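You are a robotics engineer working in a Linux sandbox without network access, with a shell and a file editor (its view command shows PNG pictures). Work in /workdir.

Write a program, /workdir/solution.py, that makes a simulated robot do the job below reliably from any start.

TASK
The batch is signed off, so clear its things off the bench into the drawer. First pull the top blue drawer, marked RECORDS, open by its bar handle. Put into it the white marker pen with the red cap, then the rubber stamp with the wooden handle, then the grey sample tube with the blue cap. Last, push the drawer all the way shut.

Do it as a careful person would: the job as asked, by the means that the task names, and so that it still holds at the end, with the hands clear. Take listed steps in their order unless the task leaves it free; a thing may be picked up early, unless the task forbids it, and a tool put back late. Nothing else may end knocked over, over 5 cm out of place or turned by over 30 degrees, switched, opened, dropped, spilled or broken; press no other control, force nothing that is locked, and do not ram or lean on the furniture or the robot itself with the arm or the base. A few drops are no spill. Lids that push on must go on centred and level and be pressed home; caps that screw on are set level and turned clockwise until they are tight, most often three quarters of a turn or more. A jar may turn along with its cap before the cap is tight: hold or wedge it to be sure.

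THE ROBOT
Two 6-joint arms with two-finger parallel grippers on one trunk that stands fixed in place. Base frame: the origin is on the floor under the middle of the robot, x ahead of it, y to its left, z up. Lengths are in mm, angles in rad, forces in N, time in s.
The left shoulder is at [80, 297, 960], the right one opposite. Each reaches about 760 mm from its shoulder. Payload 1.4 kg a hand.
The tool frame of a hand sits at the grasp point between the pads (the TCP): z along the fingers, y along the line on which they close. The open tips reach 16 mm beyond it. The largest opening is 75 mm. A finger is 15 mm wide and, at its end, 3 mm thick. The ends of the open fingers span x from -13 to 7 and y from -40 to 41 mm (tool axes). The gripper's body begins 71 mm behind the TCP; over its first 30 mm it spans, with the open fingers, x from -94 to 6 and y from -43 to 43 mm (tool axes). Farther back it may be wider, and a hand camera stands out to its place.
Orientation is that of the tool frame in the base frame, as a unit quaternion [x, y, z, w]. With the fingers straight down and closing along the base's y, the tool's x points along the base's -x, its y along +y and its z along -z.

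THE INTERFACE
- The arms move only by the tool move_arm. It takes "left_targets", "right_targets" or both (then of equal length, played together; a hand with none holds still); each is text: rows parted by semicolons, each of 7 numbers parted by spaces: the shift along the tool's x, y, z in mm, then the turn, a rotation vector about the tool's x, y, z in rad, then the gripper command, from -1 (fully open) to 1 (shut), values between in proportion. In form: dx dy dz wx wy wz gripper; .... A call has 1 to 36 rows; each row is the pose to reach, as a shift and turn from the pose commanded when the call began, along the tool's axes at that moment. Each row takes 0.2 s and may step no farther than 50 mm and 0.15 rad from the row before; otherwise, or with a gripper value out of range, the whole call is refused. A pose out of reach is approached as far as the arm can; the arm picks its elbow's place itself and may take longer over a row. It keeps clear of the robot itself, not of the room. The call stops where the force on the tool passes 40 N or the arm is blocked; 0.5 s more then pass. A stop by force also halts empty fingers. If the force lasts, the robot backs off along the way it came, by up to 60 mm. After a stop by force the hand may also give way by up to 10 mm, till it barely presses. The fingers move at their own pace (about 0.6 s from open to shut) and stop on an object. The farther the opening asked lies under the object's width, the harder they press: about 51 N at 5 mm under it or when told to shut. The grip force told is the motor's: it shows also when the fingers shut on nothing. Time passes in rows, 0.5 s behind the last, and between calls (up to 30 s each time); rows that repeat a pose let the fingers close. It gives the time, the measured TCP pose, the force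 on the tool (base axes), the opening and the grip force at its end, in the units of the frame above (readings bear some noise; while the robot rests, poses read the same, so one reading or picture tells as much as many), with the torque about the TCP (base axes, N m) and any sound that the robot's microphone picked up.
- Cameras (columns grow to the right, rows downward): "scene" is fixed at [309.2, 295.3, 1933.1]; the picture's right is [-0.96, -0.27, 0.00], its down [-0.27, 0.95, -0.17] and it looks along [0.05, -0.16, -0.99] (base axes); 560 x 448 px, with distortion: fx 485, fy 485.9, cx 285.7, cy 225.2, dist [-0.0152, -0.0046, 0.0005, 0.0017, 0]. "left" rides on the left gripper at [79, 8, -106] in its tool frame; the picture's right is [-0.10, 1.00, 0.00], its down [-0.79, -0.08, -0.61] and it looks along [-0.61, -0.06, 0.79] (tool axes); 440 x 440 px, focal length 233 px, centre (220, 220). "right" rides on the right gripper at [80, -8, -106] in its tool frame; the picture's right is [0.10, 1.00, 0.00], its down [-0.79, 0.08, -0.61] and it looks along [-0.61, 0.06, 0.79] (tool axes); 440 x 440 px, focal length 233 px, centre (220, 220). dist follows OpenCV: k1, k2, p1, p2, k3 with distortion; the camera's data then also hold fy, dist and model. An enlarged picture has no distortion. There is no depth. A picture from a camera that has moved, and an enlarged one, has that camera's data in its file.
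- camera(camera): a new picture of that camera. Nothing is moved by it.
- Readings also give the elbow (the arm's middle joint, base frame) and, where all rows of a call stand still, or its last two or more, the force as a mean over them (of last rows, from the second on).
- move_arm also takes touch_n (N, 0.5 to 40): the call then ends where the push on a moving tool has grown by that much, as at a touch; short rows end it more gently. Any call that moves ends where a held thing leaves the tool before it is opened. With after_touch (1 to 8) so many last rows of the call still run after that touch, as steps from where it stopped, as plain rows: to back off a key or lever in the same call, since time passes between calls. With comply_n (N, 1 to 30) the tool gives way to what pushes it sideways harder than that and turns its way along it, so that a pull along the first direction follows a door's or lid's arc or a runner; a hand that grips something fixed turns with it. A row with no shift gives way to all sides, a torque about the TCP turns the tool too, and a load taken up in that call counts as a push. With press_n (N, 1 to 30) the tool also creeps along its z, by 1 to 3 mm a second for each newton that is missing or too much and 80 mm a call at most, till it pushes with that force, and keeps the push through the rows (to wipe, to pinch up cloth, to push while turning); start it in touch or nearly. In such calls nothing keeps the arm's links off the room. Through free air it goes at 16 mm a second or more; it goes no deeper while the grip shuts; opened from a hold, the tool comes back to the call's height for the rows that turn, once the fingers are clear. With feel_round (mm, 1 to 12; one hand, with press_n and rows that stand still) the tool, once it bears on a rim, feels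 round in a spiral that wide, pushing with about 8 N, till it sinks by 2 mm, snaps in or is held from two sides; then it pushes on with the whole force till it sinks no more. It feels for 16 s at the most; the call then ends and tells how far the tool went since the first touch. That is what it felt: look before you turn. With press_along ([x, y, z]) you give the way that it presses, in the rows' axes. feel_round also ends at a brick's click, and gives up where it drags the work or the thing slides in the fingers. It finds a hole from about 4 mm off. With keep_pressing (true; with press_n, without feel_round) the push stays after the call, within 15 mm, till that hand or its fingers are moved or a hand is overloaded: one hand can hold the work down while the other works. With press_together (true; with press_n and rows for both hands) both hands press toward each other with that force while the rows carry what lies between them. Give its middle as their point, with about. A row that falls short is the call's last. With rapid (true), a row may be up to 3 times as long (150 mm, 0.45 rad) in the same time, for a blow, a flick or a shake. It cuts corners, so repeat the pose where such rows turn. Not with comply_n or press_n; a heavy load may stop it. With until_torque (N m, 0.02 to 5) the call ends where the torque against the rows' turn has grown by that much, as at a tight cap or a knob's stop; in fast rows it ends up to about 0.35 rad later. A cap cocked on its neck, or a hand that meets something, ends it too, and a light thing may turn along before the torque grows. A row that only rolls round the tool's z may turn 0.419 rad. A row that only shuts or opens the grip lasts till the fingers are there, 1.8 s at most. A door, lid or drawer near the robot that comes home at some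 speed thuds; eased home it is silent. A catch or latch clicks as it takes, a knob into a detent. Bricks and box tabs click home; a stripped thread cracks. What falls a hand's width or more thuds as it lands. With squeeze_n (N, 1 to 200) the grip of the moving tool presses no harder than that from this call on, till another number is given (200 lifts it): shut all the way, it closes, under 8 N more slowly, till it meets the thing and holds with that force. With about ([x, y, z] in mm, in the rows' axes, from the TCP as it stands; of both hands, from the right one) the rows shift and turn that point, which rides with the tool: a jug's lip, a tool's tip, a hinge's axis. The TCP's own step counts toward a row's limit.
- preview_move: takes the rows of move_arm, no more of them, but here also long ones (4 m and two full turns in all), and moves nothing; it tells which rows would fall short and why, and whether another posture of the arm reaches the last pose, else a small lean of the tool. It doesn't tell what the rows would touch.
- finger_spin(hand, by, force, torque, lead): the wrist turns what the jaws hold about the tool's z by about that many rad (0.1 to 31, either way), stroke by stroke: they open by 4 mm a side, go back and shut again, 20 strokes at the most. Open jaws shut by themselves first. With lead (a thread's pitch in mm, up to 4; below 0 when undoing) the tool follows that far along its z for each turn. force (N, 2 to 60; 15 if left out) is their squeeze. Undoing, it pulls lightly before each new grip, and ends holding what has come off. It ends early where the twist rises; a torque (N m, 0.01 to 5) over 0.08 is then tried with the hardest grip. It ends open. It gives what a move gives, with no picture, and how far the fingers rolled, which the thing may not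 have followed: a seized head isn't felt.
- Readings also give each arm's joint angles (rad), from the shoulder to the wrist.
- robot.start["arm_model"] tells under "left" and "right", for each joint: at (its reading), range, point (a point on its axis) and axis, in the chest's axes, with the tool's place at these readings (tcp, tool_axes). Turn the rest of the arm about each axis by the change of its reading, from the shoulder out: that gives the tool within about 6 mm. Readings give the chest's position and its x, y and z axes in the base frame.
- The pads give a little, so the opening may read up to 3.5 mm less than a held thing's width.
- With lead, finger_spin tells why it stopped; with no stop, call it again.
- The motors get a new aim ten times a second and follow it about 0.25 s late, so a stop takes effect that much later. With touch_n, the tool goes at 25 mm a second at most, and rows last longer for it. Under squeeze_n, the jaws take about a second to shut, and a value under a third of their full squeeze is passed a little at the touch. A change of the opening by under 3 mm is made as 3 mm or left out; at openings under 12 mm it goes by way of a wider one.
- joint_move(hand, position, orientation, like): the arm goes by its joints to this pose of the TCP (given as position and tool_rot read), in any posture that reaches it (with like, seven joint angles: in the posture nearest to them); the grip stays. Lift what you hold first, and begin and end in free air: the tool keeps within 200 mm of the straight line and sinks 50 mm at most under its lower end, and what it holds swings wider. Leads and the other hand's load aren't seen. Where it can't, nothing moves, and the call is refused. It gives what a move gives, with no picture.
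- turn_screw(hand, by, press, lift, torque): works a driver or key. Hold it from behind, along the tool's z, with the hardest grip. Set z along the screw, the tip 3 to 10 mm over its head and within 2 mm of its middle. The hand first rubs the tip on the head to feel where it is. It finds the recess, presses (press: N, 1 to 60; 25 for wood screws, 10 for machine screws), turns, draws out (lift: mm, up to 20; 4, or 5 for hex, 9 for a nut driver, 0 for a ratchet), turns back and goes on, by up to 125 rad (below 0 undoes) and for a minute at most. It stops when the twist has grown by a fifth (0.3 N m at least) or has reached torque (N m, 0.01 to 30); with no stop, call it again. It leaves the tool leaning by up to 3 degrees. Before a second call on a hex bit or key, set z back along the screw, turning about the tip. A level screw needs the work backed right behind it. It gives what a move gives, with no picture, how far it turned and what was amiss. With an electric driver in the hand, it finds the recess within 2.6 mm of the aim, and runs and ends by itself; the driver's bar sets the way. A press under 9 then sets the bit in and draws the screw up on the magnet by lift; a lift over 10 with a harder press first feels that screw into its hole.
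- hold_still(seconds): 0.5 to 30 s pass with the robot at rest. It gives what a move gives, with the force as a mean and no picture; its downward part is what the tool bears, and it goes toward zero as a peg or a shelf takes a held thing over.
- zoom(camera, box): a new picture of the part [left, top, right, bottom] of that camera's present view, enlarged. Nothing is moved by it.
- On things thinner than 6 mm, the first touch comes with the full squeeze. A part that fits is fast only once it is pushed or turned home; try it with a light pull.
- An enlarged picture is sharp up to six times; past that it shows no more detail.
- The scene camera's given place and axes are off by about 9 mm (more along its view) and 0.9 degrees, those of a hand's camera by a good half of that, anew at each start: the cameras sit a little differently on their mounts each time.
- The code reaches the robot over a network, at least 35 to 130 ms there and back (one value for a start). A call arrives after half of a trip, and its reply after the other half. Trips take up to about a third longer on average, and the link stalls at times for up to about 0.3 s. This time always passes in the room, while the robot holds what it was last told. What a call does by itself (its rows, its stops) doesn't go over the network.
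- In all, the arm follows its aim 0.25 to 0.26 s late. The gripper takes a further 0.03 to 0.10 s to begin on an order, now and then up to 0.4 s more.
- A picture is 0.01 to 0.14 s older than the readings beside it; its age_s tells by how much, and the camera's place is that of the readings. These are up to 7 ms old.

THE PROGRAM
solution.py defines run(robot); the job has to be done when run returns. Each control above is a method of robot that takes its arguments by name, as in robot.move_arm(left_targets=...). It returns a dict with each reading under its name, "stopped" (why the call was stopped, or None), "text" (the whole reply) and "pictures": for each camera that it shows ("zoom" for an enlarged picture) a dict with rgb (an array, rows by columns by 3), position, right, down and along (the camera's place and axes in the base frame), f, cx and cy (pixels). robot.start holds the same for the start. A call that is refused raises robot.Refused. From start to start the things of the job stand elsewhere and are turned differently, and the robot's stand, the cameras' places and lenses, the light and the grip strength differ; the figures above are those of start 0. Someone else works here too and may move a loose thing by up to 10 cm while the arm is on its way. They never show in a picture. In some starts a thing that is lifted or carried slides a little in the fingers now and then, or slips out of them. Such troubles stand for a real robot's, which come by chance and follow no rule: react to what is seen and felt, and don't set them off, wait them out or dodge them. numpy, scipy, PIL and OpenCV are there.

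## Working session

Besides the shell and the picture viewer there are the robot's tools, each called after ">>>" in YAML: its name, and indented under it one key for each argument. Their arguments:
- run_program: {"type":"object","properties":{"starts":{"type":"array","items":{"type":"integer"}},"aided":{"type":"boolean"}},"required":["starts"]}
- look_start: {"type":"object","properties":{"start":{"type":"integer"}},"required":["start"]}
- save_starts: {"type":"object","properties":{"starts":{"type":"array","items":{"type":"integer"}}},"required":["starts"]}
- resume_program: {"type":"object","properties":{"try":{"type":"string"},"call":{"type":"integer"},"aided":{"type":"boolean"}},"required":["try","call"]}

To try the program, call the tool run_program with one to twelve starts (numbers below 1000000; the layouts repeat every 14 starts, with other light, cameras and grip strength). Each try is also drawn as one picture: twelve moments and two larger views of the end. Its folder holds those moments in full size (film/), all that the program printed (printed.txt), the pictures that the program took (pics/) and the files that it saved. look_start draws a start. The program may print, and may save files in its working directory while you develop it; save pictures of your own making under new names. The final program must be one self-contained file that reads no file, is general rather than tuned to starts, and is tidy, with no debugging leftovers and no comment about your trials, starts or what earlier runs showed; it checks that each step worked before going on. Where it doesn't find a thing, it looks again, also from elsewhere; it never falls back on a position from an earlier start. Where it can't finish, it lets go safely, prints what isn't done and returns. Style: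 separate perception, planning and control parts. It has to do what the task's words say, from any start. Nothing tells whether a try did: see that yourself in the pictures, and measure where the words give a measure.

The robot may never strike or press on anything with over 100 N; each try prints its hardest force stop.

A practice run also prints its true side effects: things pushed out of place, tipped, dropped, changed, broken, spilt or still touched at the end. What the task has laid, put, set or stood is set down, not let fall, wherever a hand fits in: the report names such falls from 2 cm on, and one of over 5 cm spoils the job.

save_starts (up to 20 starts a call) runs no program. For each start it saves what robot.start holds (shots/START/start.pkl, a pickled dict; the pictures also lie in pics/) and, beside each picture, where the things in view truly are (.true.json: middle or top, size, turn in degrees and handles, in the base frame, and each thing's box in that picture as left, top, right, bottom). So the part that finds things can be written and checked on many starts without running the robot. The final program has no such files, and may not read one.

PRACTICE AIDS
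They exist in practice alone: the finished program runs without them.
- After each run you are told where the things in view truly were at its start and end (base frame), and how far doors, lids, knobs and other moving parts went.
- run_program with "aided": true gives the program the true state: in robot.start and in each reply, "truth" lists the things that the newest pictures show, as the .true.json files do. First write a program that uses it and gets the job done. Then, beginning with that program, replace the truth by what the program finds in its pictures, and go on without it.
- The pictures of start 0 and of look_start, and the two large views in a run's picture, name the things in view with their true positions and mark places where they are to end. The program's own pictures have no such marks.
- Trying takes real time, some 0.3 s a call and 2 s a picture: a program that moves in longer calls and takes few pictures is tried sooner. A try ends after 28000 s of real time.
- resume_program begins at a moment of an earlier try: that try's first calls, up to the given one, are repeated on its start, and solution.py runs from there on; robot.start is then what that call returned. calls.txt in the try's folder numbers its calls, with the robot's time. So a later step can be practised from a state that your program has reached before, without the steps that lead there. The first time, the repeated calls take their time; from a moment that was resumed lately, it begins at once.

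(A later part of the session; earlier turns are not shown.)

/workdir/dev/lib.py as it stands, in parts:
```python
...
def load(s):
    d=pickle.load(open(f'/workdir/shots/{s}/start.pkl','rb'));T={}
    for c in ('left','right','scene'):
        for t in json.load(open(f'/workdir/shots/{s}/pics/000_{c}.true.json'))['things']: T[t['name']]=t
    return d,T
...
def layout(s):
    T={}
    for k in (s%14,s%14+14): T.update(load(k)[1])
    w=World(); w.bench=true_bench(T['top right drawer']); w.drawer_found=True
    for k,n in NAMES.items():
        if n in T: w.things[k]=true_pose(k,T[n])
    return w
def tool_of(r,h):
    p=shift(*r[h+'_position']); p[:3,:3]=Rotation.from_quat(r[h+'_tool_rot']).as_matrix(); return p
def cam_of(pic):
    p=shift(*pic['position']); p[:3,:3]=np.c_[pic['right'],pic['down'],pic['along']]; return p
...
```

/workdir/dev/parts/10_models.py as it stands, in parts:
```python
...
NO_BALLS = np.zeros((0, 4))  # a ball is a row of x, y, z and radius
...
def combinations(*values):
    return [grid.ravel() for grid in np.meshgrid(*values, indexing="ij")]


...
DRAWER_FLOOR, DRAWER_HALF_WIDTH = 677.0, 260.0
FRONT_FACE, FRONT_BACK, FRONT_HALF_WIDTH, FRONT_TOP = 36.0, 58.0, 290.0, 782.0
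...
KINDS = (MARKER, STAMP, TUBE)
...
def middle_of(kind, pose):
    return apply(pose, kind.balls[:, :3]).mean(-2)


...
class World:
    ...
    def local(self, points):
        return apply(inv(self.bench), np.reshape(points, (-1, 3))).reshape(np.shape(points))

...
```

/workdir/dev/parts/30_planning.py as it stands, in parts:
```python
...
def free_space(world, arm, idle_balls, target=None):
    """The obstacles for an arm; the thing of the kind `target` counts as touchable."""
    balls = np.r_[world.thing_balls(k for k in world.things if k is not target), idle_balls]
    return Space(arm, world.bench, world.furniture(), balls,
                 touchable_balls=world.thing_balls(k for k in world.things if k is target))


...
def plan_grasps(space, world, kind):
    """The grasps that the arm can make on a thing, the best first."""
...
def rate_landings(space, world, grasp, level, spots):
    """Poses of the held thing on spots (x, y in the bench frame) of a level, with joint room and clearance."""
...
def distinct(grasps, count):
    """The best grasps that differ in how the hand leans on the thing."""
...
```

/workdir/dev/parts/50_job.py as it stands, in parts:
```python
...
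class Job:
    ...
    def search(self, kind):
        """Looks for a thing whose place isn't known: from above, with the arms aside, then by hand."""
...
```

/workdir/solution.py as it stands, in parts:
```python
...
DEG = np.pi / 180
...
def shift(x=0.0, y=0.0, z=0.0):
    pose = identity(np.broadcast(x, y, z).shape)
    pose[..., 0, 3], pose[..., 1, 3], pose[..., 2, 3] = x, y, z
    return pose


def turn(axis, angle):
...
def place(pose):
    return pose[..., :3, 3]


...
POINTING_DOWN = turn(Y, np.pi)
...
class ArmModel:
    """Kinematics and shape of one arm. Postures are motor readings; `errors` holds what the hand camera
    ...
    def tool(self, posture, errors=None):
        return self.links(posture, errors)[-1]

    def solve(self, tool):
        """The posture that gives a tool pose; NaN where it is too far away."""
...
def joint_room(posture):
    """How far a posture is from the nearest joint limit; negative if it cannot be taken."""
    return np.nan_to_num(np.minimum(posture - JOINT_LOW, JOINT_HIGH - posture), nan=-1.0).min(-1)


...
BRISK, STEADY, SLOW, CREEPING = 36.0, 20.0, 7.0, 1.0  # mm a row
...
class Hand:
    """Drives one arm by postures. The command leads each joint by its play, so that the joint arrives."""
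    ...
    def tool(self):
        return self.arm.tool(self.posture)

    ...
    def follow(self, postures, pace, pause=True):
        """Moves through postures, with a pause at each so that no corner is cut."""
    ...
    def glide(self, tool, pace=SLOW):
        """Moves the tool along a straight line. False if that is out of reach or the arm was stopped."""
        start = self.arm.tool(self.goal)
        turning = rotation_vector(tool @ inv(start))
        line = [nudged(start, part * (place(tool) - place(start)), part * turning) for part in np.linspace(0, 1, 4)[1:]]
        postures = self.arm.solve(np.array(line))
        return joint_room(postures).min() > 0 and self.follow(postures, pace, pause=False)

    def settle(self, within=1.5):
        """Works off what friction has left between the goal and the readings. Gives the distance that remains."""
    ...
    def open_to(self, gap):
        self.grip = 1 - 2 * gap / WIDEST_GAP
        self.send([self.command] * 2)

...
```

```bash
cd /workdir; cp solution.py dev/keep_v3.py; cat dev/parts/[1-4]*.py > solution.py; cat >> solution.py <<'EOF'

np.set_printoptions(precision=1, suppress=True, linewidth=170)
def run(robot):
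    h = Hand(robot, "left")
    def st(tag): print(tag, place(h.tool), 'lag', h.lag, 'F', h.reading['left_ft_force'], 't', h.reading['time_s'], '|', h.reading['stopped'], [k for k in h.reading if not k.startswith(('left_', 'right_', 'chest', 'time', 'text', 'pict', 'stopped'))])
    def rows(n, d=(0, 0, 0)): return ";".join("%.3f %.3f %.3f 0 0 0 %.2f" % (*(np.array(d) * (i + 1) / n), h.grip) for i in range(n))
    for xy, lean in (((470, 760), 37), ((420, 690), 10)):
        head = np.arctan2(xy[1] - 300, xy[0] - 60)
        T = shift(*xy, 895) @ turn(Z, head) @ turn(Y, -lean * DEG) @ POINTING_DOWN
        h.follow([h.arm.solve(shift(z=100) @ T)], BRISK); h.open_to(40)
        for force in (3, 6):
            h.glide(T); h.settle(); st('above')
            down = h.tool[:3, :3].T @ (0, 0, -1)
            h.reading = robot.move_arm(left_targets=rows(2), press_n=force, press_along=down.round(4).tolist()); st('press2 %d' % force)
            print(h.reading['text'][:330].replace('\n', ' / ') if force == 3 and lean == 37 else '')
            h.reading = robot.move_arm(left_targets=rows(10), press_n=force, press_along=down.round(4).tolist()); st('press10')
            h.reading = robot.move_arm(left_targets=rows(10), press_n=force, press_along=down.round(4).tolist()); st('press10')
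            h.reading = robot.move_arm(left_targets=rows(2)); st('still')
            h.reading = robot.move_arm(left_targets=rows(6, -40 * down)); st('up40')
            r = h.reading
            try:
                h.reading = robot.joint_move(hand='left', position=r['left_position'], orientation=r['left_tool_rot'], like=r['left_joint angles']); st('jm')
            except robot.Refused as e: print('refused', e)
            h.goal = h.command = h.posture
        h.glide(shift(z=100) @ T)
EOF
```

```text
(no output)
```

>>> run_program:
  starts: [39]

```text
start 39: the program crashed; ended at 0 s after 0 calls; force stops 0; side effects: none; picture: runs/017_start39/film.png
truly, at the start (base frame, mm): top right drawer middle [832.0, 471.0, 702.0], slid to 0.0 (shut 0.0, open 400.0); marker pen middle [416.0, 834.0, 859.0], turned -52.0 degrees; rubber stamp middle [655.0, 621.0, 889.0], turned 17.0 degrees; short tool tube middle [602.0, 542.0, 897.0], turned -67.0 degrees; tube cap middle [602.0, 542.0, 940.0], turned -67.0 degrees
truly, at the end (base frame, mm): top right drawer middle [832.0, 471.0, 702.0], slid to 0.0 (shut 0.0, open 400.0); marker pen middle [416.0, 834.0, 859.0], turned -52.0 degrees; rubber stamp middle [655.0, 621.0, 889.0], turned 17.0 degrees; short tool tube middle [602.0, 542.0, 897.0], turned -67.0 degrees; tube cap middle [602.0, 542.0, 940.0], turned -67.0 degrees
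truly, parts that move: top right drawer slides from 0 (shut) to 400 (open) mm: 0 at the start, 0 to 0 on the way, 0 at the end
  r = _umath_linalg.det(a, signature=signature)
Traceback (most recent call last):
  File "solution.py", line 1362, in run
    h.follow([h.arm.solve(shift(z=100) @ T)], BRISK); h.open_to(40)
    ~~~~~~~~^^^^^^^^^^^^^^^^^^^^^^^^^^^^^^^^^^^^^^^^
  File "solution.py", line 1297, in follow
    for step in self.steps(self.goal, posture, pace):
                ~~~~~~~~~~^^^^^^^^^^^^^^^^^^^^^^^^^^
  File "solution.py", line 1275, in steps
    rows = max(norm(place(moves), axis=1).max() / pace, norm(rotation_vector(moves), axis=1).max() / ROW_TURN)
                                                             ~~~~~~~~~~~~~~~^^^^^^^
  File "solution.py", line 62, in rotation_vector
    return Rotation.from_matrix(pose[..., :3, :3]).as_rotvec()
           ~~~~~~~~~~~~~~~~~~~~^^^^^^^^^^^^^^^^^^^
  File "scipy/spatial/transform/_rotation.pyx", line 1159, in scipy.spatial.transform._rotation.Rotation.from_matrix
numpy.linalg.LinAlgError: SVD did not converge
```

```bash
cd /workdir; sed -i 's/(((470, 760), 37), ((420, 690), 10))/(((520, 715), 40), ((400, 690), 15))/; s/shift(z=100) @ T/shift(z=60) @ T/g' solution.py; python3 - <<'EOF'
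exec(open('solution.py').read())
a=ArmModel('left',np.eye(4))
for xy, lean in (((520, 715), 40), ((400, 690), 15)):
    head = np.arctan2(xy[1] - 300, xy[0] - 60)
    T = shift(*xy, 895) @ turn(Z, head) @ turn(Y, -lean * DEG) @ POINTING_DOWN
    print([ (a.solve(shift(z=z)@T).round(2).tolist(), round(float(joint_room(a.solve(shift(z=z)@T))),2)) for z in (60,0,-50)], T[:3,2])
EOF
```

```text
[([-0.73, nan, nan, nan, 1.57, 0.0], -1.0), ([-0.73, 1.03, 0.73, 0.68, 1.57, 0.0], 0.25), ([-0.73, 1.05, 0.9, 0.5, 1.57, 0.0], 0.42)] [ 0.5  0.4 -0.8]
[([-0.85, nan, nan, nan, 1.57, 0.0], -1.0), ([-0.85, 1.06, 0.55, 1.27, 1.57, 0.0], 0.07), ([-0.85, 1.02, 0.82, 1.03, 1.57, 0.0], 0.34)] [ 0.2  0.2 -1. ]
```

```bash
cd /workdir; sed -i 's/(((520, 715), 40), ((400, 690), 15))/(((520, 715), 40), ((400, 690), 25))/; s/shift(z=60) @ T/T @ shift(z=-60)/g; s/shift(\*xy, 895)/shift(*xy, 888)/' solution.py; python3 - <<'EOF'
exec(open('solution.py').read())
a=ArmModel('left',np.eye(4))
for xy, lean in (((520, 715), 40), ((400, 690), 25)):
    head = np.arctan2(xy[1] - 300, xy[0] - 60)
    T = shift(*xy, 888) @ turn(Z, head) @ turn(Y, -lean * DEG) @ POINTING_DOWN
    print([ round(float(joint_room(a.solve(t))),2) for t in (T@shift(z=-60), T, shift(z=15)@T)])
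EOF
```

```text
[0.53, 0.28, 0.21]
[0.61, 0.65, 0.6]
```

>>> run_program:
  starts: [39]

```text
start 39: the program ran to its end; ended at 69 s after 46 calls; force stops 0; side effects: none; picture: runs/018_start39/film.png
truly, at the start (base frame, mm): top right drawer middle [832.0, 471.0, 702.0], slid to 0.0 (shut 0.0, open 400.0); marker pen middle [416.0, 834.0, 859.0], turned -52.0 degrees; rubber stamp middle [655.0, 621.0, 889.0], turned 17.0 degrees; short tool tube middle [602.0, 542.0, 897.0], turned -67.0 degrees; tube cap middle [602.0, 542.0, 940.0], turned -67.0 degrees
truly, at the end (base frame, mm): top right drawer middle [832.0, 471.0, 702.0], slid to 0.0 (shut 0.0, open 400.0); marker pen middle [416.0, 834.0, 859.0], turned -52.0 degrees; rubber stamp middle [655.0, 621.0, 889.0], turned 17.0 degrees; short tool tube middle [602.0, 542.0, 897.0], turned -67.0 degrees; tube cap middle [602.0, 542.0, 940.0], turned -67.0 degrees; pulse key middle [687.0, 793.0, 909.0], slid to -0.0 (shut 0.0, open 4.0); tool pallet middle [488.0, 1068.0, 870.0], turned -45.0 degrees
truly, parts that move: top right drawer slides from 0 (shut) to 400 (open) mm: 0 at the start, 0 to 0 on the way, 0 at the end; pulse key slides from 0 (shut) to 4 (open) mm: -0 at the start, -0 to -0 on the way, -0 at the end; bath key slides from 0 (shut) to 4 (open) mm: -0 at the start, -0 to -0 on the way, -0 at the end; bench scale tare button slides from 0 (shut) to 2 (open) mm: -0 at the start, -0 to -0 on the way, -0 at the end; bath lid turns from 0 (shut) to 105 (open) degrees: -0 at the start, -0 to -0 on the way, -0 at the end; right cupboard door turns from 0 (shut) to 100 (open) degrees: 0 at the start, 0 to 0 on the way, 0 at the end
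[520.7 716.4 889.9] lag [0.7 1.4 1.9] F [0.7, 0.0, 2.2] t 22.3 | None ["left joints allow a turn about the tool's z of"]

press10 [519.4 716.8 864.2] lag [ -0.6   1.8 -23.8] F [0.5, 0.7, 5.2] t 24.9 | None ["left joints allow a turn about the tool's z of"]
press10 [519.2 716.7 862.8] lag [ -0.8   1.7 -25.2] F [1.4, 0.5, 7.9] t 27.5 | None ["left joints allow a turn about the tool's z of"]
still [519.2 716.7 862.8] lag [ -0.8   1.7 -25.2] F [1.5, 1.1, 7.8] t 28.5 | None ["left joints allow a turn about the tool's z of"]
up40 [517.9 715.5 877.5] lag [ -2.1   0.5 -10.5] F [-4.4, -4.1, -1.9] t 30.3 | None ["left joints allow a turn about the tool's z of"]
jm [518.4 714.8 878.1] lag [-1.6 -0.2 -9.9] F [-0.1, 1.0, -0.7] t 31.1 | None []
above [400.3 689.1 885.9] lag [ 0.3 -0.9 -2.1] F [0.4, 1.1, -1.6] t 42.3 | None ["left joints allow a turn about the tool's z of"]
press2 3 [400.2 689.5 884. ] lag [ 0.2 -0.5 -4. ] F [4.9, 5.3, 0.9] t 43.3 | None ["left joints allow a turn about the tool's z of"]

press10 [402.6 691.5 866. ] lag [  2.6   1.5 -22. ] F [-4.6, -4.2, 1.5] t 46.0 | None ["left joints allow a turn about the tool's z of"]
press10 [402.7 691.5 866.5] lag [  2.7   1.5 -21.5] F [0.3, 1.9, 5.5] t 48.6 | None ["left joints allow a turn about the tool's z of"]
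still [402.7 691.5 866.5] lag [  2.7   1.5 -21.5] F [1.4, 2.3, 6.0] t 49.6 | None ["left joints allow a turn about the tool's z of"]
up40 [400.  688.3 882.5] lag [-0.  -1.7 -5.5] F [3.4, 4.5, -1.8] t 51.4 | None ["left joints allow a turn about the tool's z of"]
jm [399.6 688.5 882.5] lag [-0.4 -1.5 -5.5] F [2.5, 3.6, -0.4] t 52.2 | None []
above [399.4 691.8 888.1] lag [-0.6  1.8  0.1] F [6.7, 6.4, 0.8] t 56.6 | None ["left joints allow a turn about the tool's z of"]
press2 6 [399.4 691.3 884.6] lag [-0.6  1.3 -3.4] F [5.7, 6.2, 0.6] t 57.6 | None ["left joints allow a turn about the tool's z of"]

press10 [401.7 692.4 866.5] lag [  1.7   2.4 -21.5] F [3.6, 3.9, 4.7] t 60.2 | None ["left joints allow a turn about the tool's z of"]
press10 [401.7 691.5 865.1] lag [  1.7   1.5 -22.9] F [2.9, 1.6, 8.8] t 62.8 | None ["left joints allow a turn about the tool's z of"]
still [401.8 691.7 866.1] lag [  1.8   1.7 -21.9] F [3.2, 3.0, 7.7] t 63.8 | None ["left joints allow a turn about the tool's z of"]
up40 [399.4 688.9 880.2] lag [-0.6 -1.1 -7.8] F [0.1, -0.3, -2.2] t 65.6 | None ["left joints allow a turn about the tool's z of"]
jm [398.7 689.4 880.2] lag [-1.3 -0.6 -7.8] F [-1.4, -1.7, 0.4] t 66.4 | None []
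```

```bash
cd /workdir; sed 's/\["left joints allow.*//' runs/018_start39/printed.txt | cut -c1-420 | head -20
```

```text
above [521.  713.2 888.4] lag [ 1.  -1.8  0.4] F [3.8, 3.3, -1.2] t 10.4 | None 
press2 3 [521.6 713.8 888.1] lag [ 1.6 -1.2  0.1] F [4.3, 4.3, 1.1] t 11.3 | None 

press10 [522.2 714.4 865. ] lag [  2.2  -0.6 -23. ] F [3.4, 3.3, 1.6] t 13.9 | None 
press10 [522.5 714.6 864.5] lag [  2.5  -0.4 -23.5] F [4.8, 4.9, 5.6] t 16.6 | None 
still [522.5 714.6 864.5] lag [  2.5  -0.4 -23.5] F [5.3, 5.4, 4.9] t 17.6 | None 
up40 [520.8 713.1 882.9] lag [ 0.8 -1.9 -5.1] F [6.5, 5.8, -1.9] t 19.4 | None 
jm [520.7 713.  881.7] lag [ 0.7 -2.  -6.3] F [0.1, -1.0, -0.3] t 20.1 | None []
above [519.7 715.4 888.8] lag [-0.3  0.4  0.8] F [-4.6, -4.1, -1.4] t 21.4 | None 
press2 6 [520.7 716.4 889.9] lag [0.7 1.4 1.9] F [0.7, 0.0, 2.2] t 22.3 | None 

press10 [519.4 716.8 864.2] lag [ -0.6   1.8 -23.8] F [0.5, 0.7, 5.2] t 24.9 | None 
press10 [519.2 716.7 862.8] lag [ -0.8   1.7 -25.2] F [1.4, 0.5, 7.9] t 27.5 | None 
still [519.2 716.7 862.8] lag [ -0.8   1.7 -25.2] F [1.5, 1.1, 7.8] t 28.5 | None 
up40 [517.9 715.5 877.5] lag [ -2.1   0.5 -10.5] F [-4.4, -4.1, -1.9] t 30.3 | None 
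jm [518.4 714.8 878.1] lag [-1.6 -0.2 -9.9] F [-0.1, 1.0, -0.7] t 31.1 | None []
above [400.3 689.1 885.9] lag [ 0.3 -0.9 -2.1] F [0.4, 1.1, -1.6] t 42.3 | None 
press2 3 [400.2 689.5 884. ] lag [ 0.2 -0.5 -4. ] F [4.9, 5.3, 0.9] t 43.3 | None 

press10 [402.6 691.5 866. ] lag [  2.6   1.5 -22. ] F [-4.6, -4.2, 1.5] t 46.0 | None 
```

```bash
cd /workdir; python3 - <<'EOF'
import re,glob,numpy as np
R=[]
for f in sorted(glob.glob('runs/01[3-6]*/log.txt')):
    L=open(f).read().split('\n')
    for a,b in zip(L,L[1:]):
        if 'settle(' in b and 'glide(' in a:
            g=lambda s:np.array(re.search(r'lag\[([^\]]*)\]',s).group(1).split(),float)
            t=lambda s:float(re.search(r' t(\d+)',s).group(1))
            R.append((np.linalg.norm(g(a)),np.linalg.norm(g(b)),t(b)-t(a)))
R=np.array(R); print(len(R))
for lo,hi in ((0,1.5),(1.5,3),(3,4.5),(4.5,7),(7,12),(12,99)):
    m=(R[:,0]>=lo)&(R[:,0]<hi)
    if m.any(): print(lo,hi,m.sum(),'after pct50/90/max',np.percentile(R[m,1],[50,90,100]).round(1),'time',R[m,2].mean().round(1))
EOF
cat > dev/t3.py <<'EOF'
exec(open('/workdir/dev/lib.py').read())
def ang(t): return round(np.degrees(np.arccos(-t[2,2])))
w=layout(9); d,_=load(9)
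arm=ArmModel('left',inv(tool_of(d,'left'))@cam_of(d['pictures']['left']))
for op in (200,217,240,260):
    w.opening=op
    for k in KINDS:
        w2=copy(w); w2.things={k:w.things[k]}
        sp=free_space(w2,arm,NO_BALLS,k); out=[]
        for g in distinct(plan_grasps(sp,w2,k),8):
            spots = np.array(combinations(np.arange(FRONT_BACK - w.opening + 45, -19, 12.5), np.arange(-200, 201, 33))).T
            poses,room,clear,reach=rate_landings(sp,w2,g,DRAWER_FLOOR,spots); b=np.argmax(clear)
            out.append('t%d s%.0f c%.0f x%.0f'%(ang(g.tool),g.score,clear[b],w.local(middle_of(k,poses[b]))[0]))
        print(op,k.name[:6],' | '.join(out))
EOF
python3 dev/t3.py
```

```text
223
0 1.5 22 after pct50/90/max [1.2 1.4 1.5] time 0.0
1.5 3 103 after pct50/90/max [1.5 2.8 5.7] time 1.3
3 4.5 66 after pct50/90/max [1.5 3.5 8.5] time 2.2
4.5 7 26 after pct50/90/max [ 1.6  5.7 18.3] time 2.4
7 12 4 after pct50/90/max [2.3 5.6 6.9] time 3.0
12 99 2 after pct50/90/max [ 7.7 13.1 14.4] time 3.0
200 marker t36 s6 c0 x-72 | t42 s6 c-2 x-72 | t42 s6 c-2 x-72 | t31 s6 c-0 x-47 | t35 s6 c-2 x-60 | t37 s6 c-4 x-34 | t24 s5 c-3 x-22 | t42 s5 c8 x-60
200 rubber t63 s3 c1 x-47 | t63 s2 c4 x-47 | t63 s1 c-9 x-84
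200 sample t42 s8 c28 x-60 | t56 s7 c20 x-60 | t70 s6 c5 x-84
217 marker t36 s6 c5 x-76 | t42 s6 c8 x-89 | t42 s6 c3 x-64 | t31 s6 c2 x-39 | t35 s6 c8 x-89 | t37 s6 c7 x-52 | t24 s5 c6 x-64 | t42 s5 c12 x-64
217 rubber t63 s3 c7 x-64 | t63 s2 c9 x-89 | t63 s1 c2 x-102
217 sample t42 s8 c31 x-76 | t56 s7 c20 x-76 | t70 s6 c12 x-89
240 marker t36 s6 c16 x-87 | t42 s6 c17 x-100 | t42 s6 c13 x-112 | t31 s6 c14 x-62 | t35 s6 c20 x-100 | t37 s6 c19 x-62 | t24 s5 c19 x-74 | t42 s5 c20 x-87
240 rubber t63 s3 c18 x-74 | t63 s2 c9 x-112 | t63 s1 c13 x-112
240 sample t42 s8 c31 x-100 | t56 s7 c28 x-87 | t70 s6 c12 x-124
260 marker t36 s6 c25 x-107 | t42 s6 c17 x-120 | t42 s6 c18 x-120 | t31 s6 c26 x-70 | t35 s6 c30 x-107 | t37 s6 c31 x-70 | t24 s5 c31 x-82 | t42 s5 c20 x-107
260 rubber t63 s3 c20 x-94 | t63 s2 c9 x-132 | t63 s1 c13 x-132
260 sample t42 s8 c39 x-107 | t56 s7 c36 x-94 | t70 s6 c12 x-144
```

```bash
cd /workdir; for r in 27 37 38; do grep -B1 -A18 'push_home' runs/016_start$r/log.txt | grep -vE 'park|go\(' | sed -E 's/ \[[0-9.]+s\]$//; s/ +/ /g' | cut -c1-100; done; grep -h 'front end' runs/016*/log.txt
```

```text
 slide_drawer(right,30,14.0)->True opening 31.7 lag[-1.5 -0.8 -1. ] gap12.0 F13 t248
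 push_home(right)->True opening -7.4 lag[0. 0. 0.] gap12.0 F5 t264
 glide([511. 202. 741.],1.0)->True lag[-0.7 -0.4 -0.7] gap12.0 F13 t253
 glide([513. 204. 742.],1.0)->True lag[-1.6 -0.1 -1.9] gap12.0 F13 t254
 glide([515. 206. 742.],1.0)->True lag[-1.5 -0.7 -0.8] gap12.0 F11 t256
 glide([517. 208. 742.],1.0)->True lag[-2. -0.1 -1.1] gap12.0 F15 t257
 glide([519. 210. 742.],1.0)->True lag[-1. -0. -0.5] gap12.0 F11 t258
 glide([521. 212. 742.],1.0)->True lag[ 0.2 -2. -0.7] gap12.0 F12 t259
 glide([524. 214. 742.],1.0)->True lag[ 1.7 -2.1 -0.5] gap12.0 F6 t260
 glide([526. 216. 742.],1.0)->True lag[ 0.2 -4.3 -0.9] gap12.0 F23 t262
 glide([528. 219. 742.],1.0)->True lag[-1.9 -6.2 -0.9] gap12.0 F27 t263
 glide([530. 221. 742.],1.0)->False lag[0. 0. 0.] gap12.0 F5 t264
 STOP stopped in row 3 (right hand): the force on the tool passed its limit at 40 N (the readings ar
 glide([486. 179. 759.])->True lag[-0.7 -3. -7.5] gap45.9 F6 t268
left errors [ 0.3 -0.6 1.1 0.1 -1.2 6.3] [ 4. -5.8 -1.4] mount [-3. -0.6 -4.2]
right errors [-0.3 -0.6 1.5 3.3 -0.2 -1. ] [10.9 5.7 3.2] mount [-4.2 4.2 6.6]
 slide_drawer(right,30,14.0)->True opening 38.0 lag[-8.1 -2.5 -2.9] gap11.6 F10 t500
 push_home(right)->True opening -11.6 lag[-13.5 -1.1 -3.8] gap11.3 F24 t521
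 glide([562. -13. 742.],1.0)->True lag[-7.2 -1.6 -2.8] gap11.3 F10 t505
 glide([565. -13. 742.],1.0)->True lag[-7.1 -1.7 -3.1] gap11.3 F8 t506
 glide([568. -13. 742.],1.0)->True lag[-7.3 -1.7 -3.2] gap11.3 F10 t507
 glide([571. -13. 742.],1.0)->True lag[-7.6 -1.1 -2.8] gap11.3 F9 t508
 glide([574. -13. 742.],1.0)->True lag[-7.1 -1.2 -3.4] gap11.3 F7 t510
 glide([577. -13. 742.],1.0)->True lag[-6.7 -0.8 -3.8] gap11.3 F10 t512
 glide([580. -13. 742.],1.0)->True lag[-7.2 -1. -3.2] gap11.3 F10 t513
 glide([583. -13. 742.],1.0)->True lag[-7. -1. -3.6] gap11.3 F10 t515
 glide([586. -13. 742.],1.0)->True lag[-6.6 -1.4 -3.4] gap11.3 F9 t516
 glide([589. -13. 742.],1.0)->True lag[-6.8 -1. -4. ] gap11.3 F9 t517
 glide([592. -13. 742.],1.0)->True lag[-8.2 -0.2 -3.1] gap11.3 F13 t519
 glide([595. -13. 742.],1.0)->True lag[-11.4 -1.3 -5. ] gap11.3 F14 t520
 glide([598. -13. 742.],1.0)->True lag[-13.5 -1.1 -3.8] gap11.3 F24 t521
 glide([531. -10. 757.])->True lag[0. 0.7 0.6] gap46.4 F6 t526
left errors [ 0.1 1.6 1.1 4.5 -0.1 -1.2] [ 19.9 -11.6 13.5] mount [ 9. 1.8 -5. ]
right errors [-0.7 -0.3 2.1 0.6 0.2 -1. ] [16.9 20.5 1.8] mount [-5.4 -7.8 3. ]
 slide_drawer(left,30,14.0)->True opening 39.8 lag[ -2.7 -11.1 -0.4] gap11.8 F7 t344
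 push_home(left)->True opening -3.0 lag[-10.3 -20.1 -2.1] gap11.8 F20 t364
 glide([661. 327. 742.],1.0)->True lag[ -4. -12.4 -1.7] gap11.8 F12 t348
 glide([663. 329. 742.],1.0)->True lag[ -3.1 -11.1 -0.7] gap11.8 F15 t350
 glide([665. 331. 742.],1.0)->True lag[ -3.6 -12. -1.2] gap11.8 F6 t351
 glide([667. 334. 742.],1.0)->True lag[ -2.9 -11.9 -0.8] gap11.8 F13 t352
 glide([669. 336. 742.],1.0)->True lag[ -3.9 -12.1 -1.3] gap11.8 F14 t354
 glide([671. 338. 742.],1.0)->True lag[ -3.2 -12. -1.4] gap11.8 F11 t355
 glide([674. 340. 742.],1.0)->True lag[ -3.7 -12.2 -1. ] gap11.8 F12 t356
 glide([676. 342. 742.],1.0)->True lag[ -4.1 -13. -0.9] gap11.8 F11 t357
 glide([678. 344. 742.],1.0)->True lag[ -4.6 -13.3 -2.2] gap11.8 F13 t359
 glide([680. 346. 742.],1.0)->True lag[ -5. -13.9 -1.7] gap11.8 F16 t360
 SOUND ['heard: thud']
 glide([682. 349. 742.],1.0)->True lag[ -6.7 -15.5 -2.1] gap11.8 F17 t361
 glide([684. 351. 742.],1.0)->True lag[ -8.5 -18.1 -2. ] gap11.8 F20 t362
 glide([686. 353. 742.],1.0)->True lag[-10.3 -20.1 -2.1] gap11.8 F20 t364
 glide([640. 293. 758.])->True lag[-1.1 -1.3 -5.2] gap45.9 F11 t368
left errors [-0.8 -0.7 1.2 1.1 -0.7 3.6] [-7.7 -5.7 3.3] mount [-1.8 -6.6 -3. ]
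  #9 front end 28.0
  #8 front end -34.0
  #8 front end -2.0
  #8 front end 32.0
  #8 front end -12.0
  #8 front end 16.0
```

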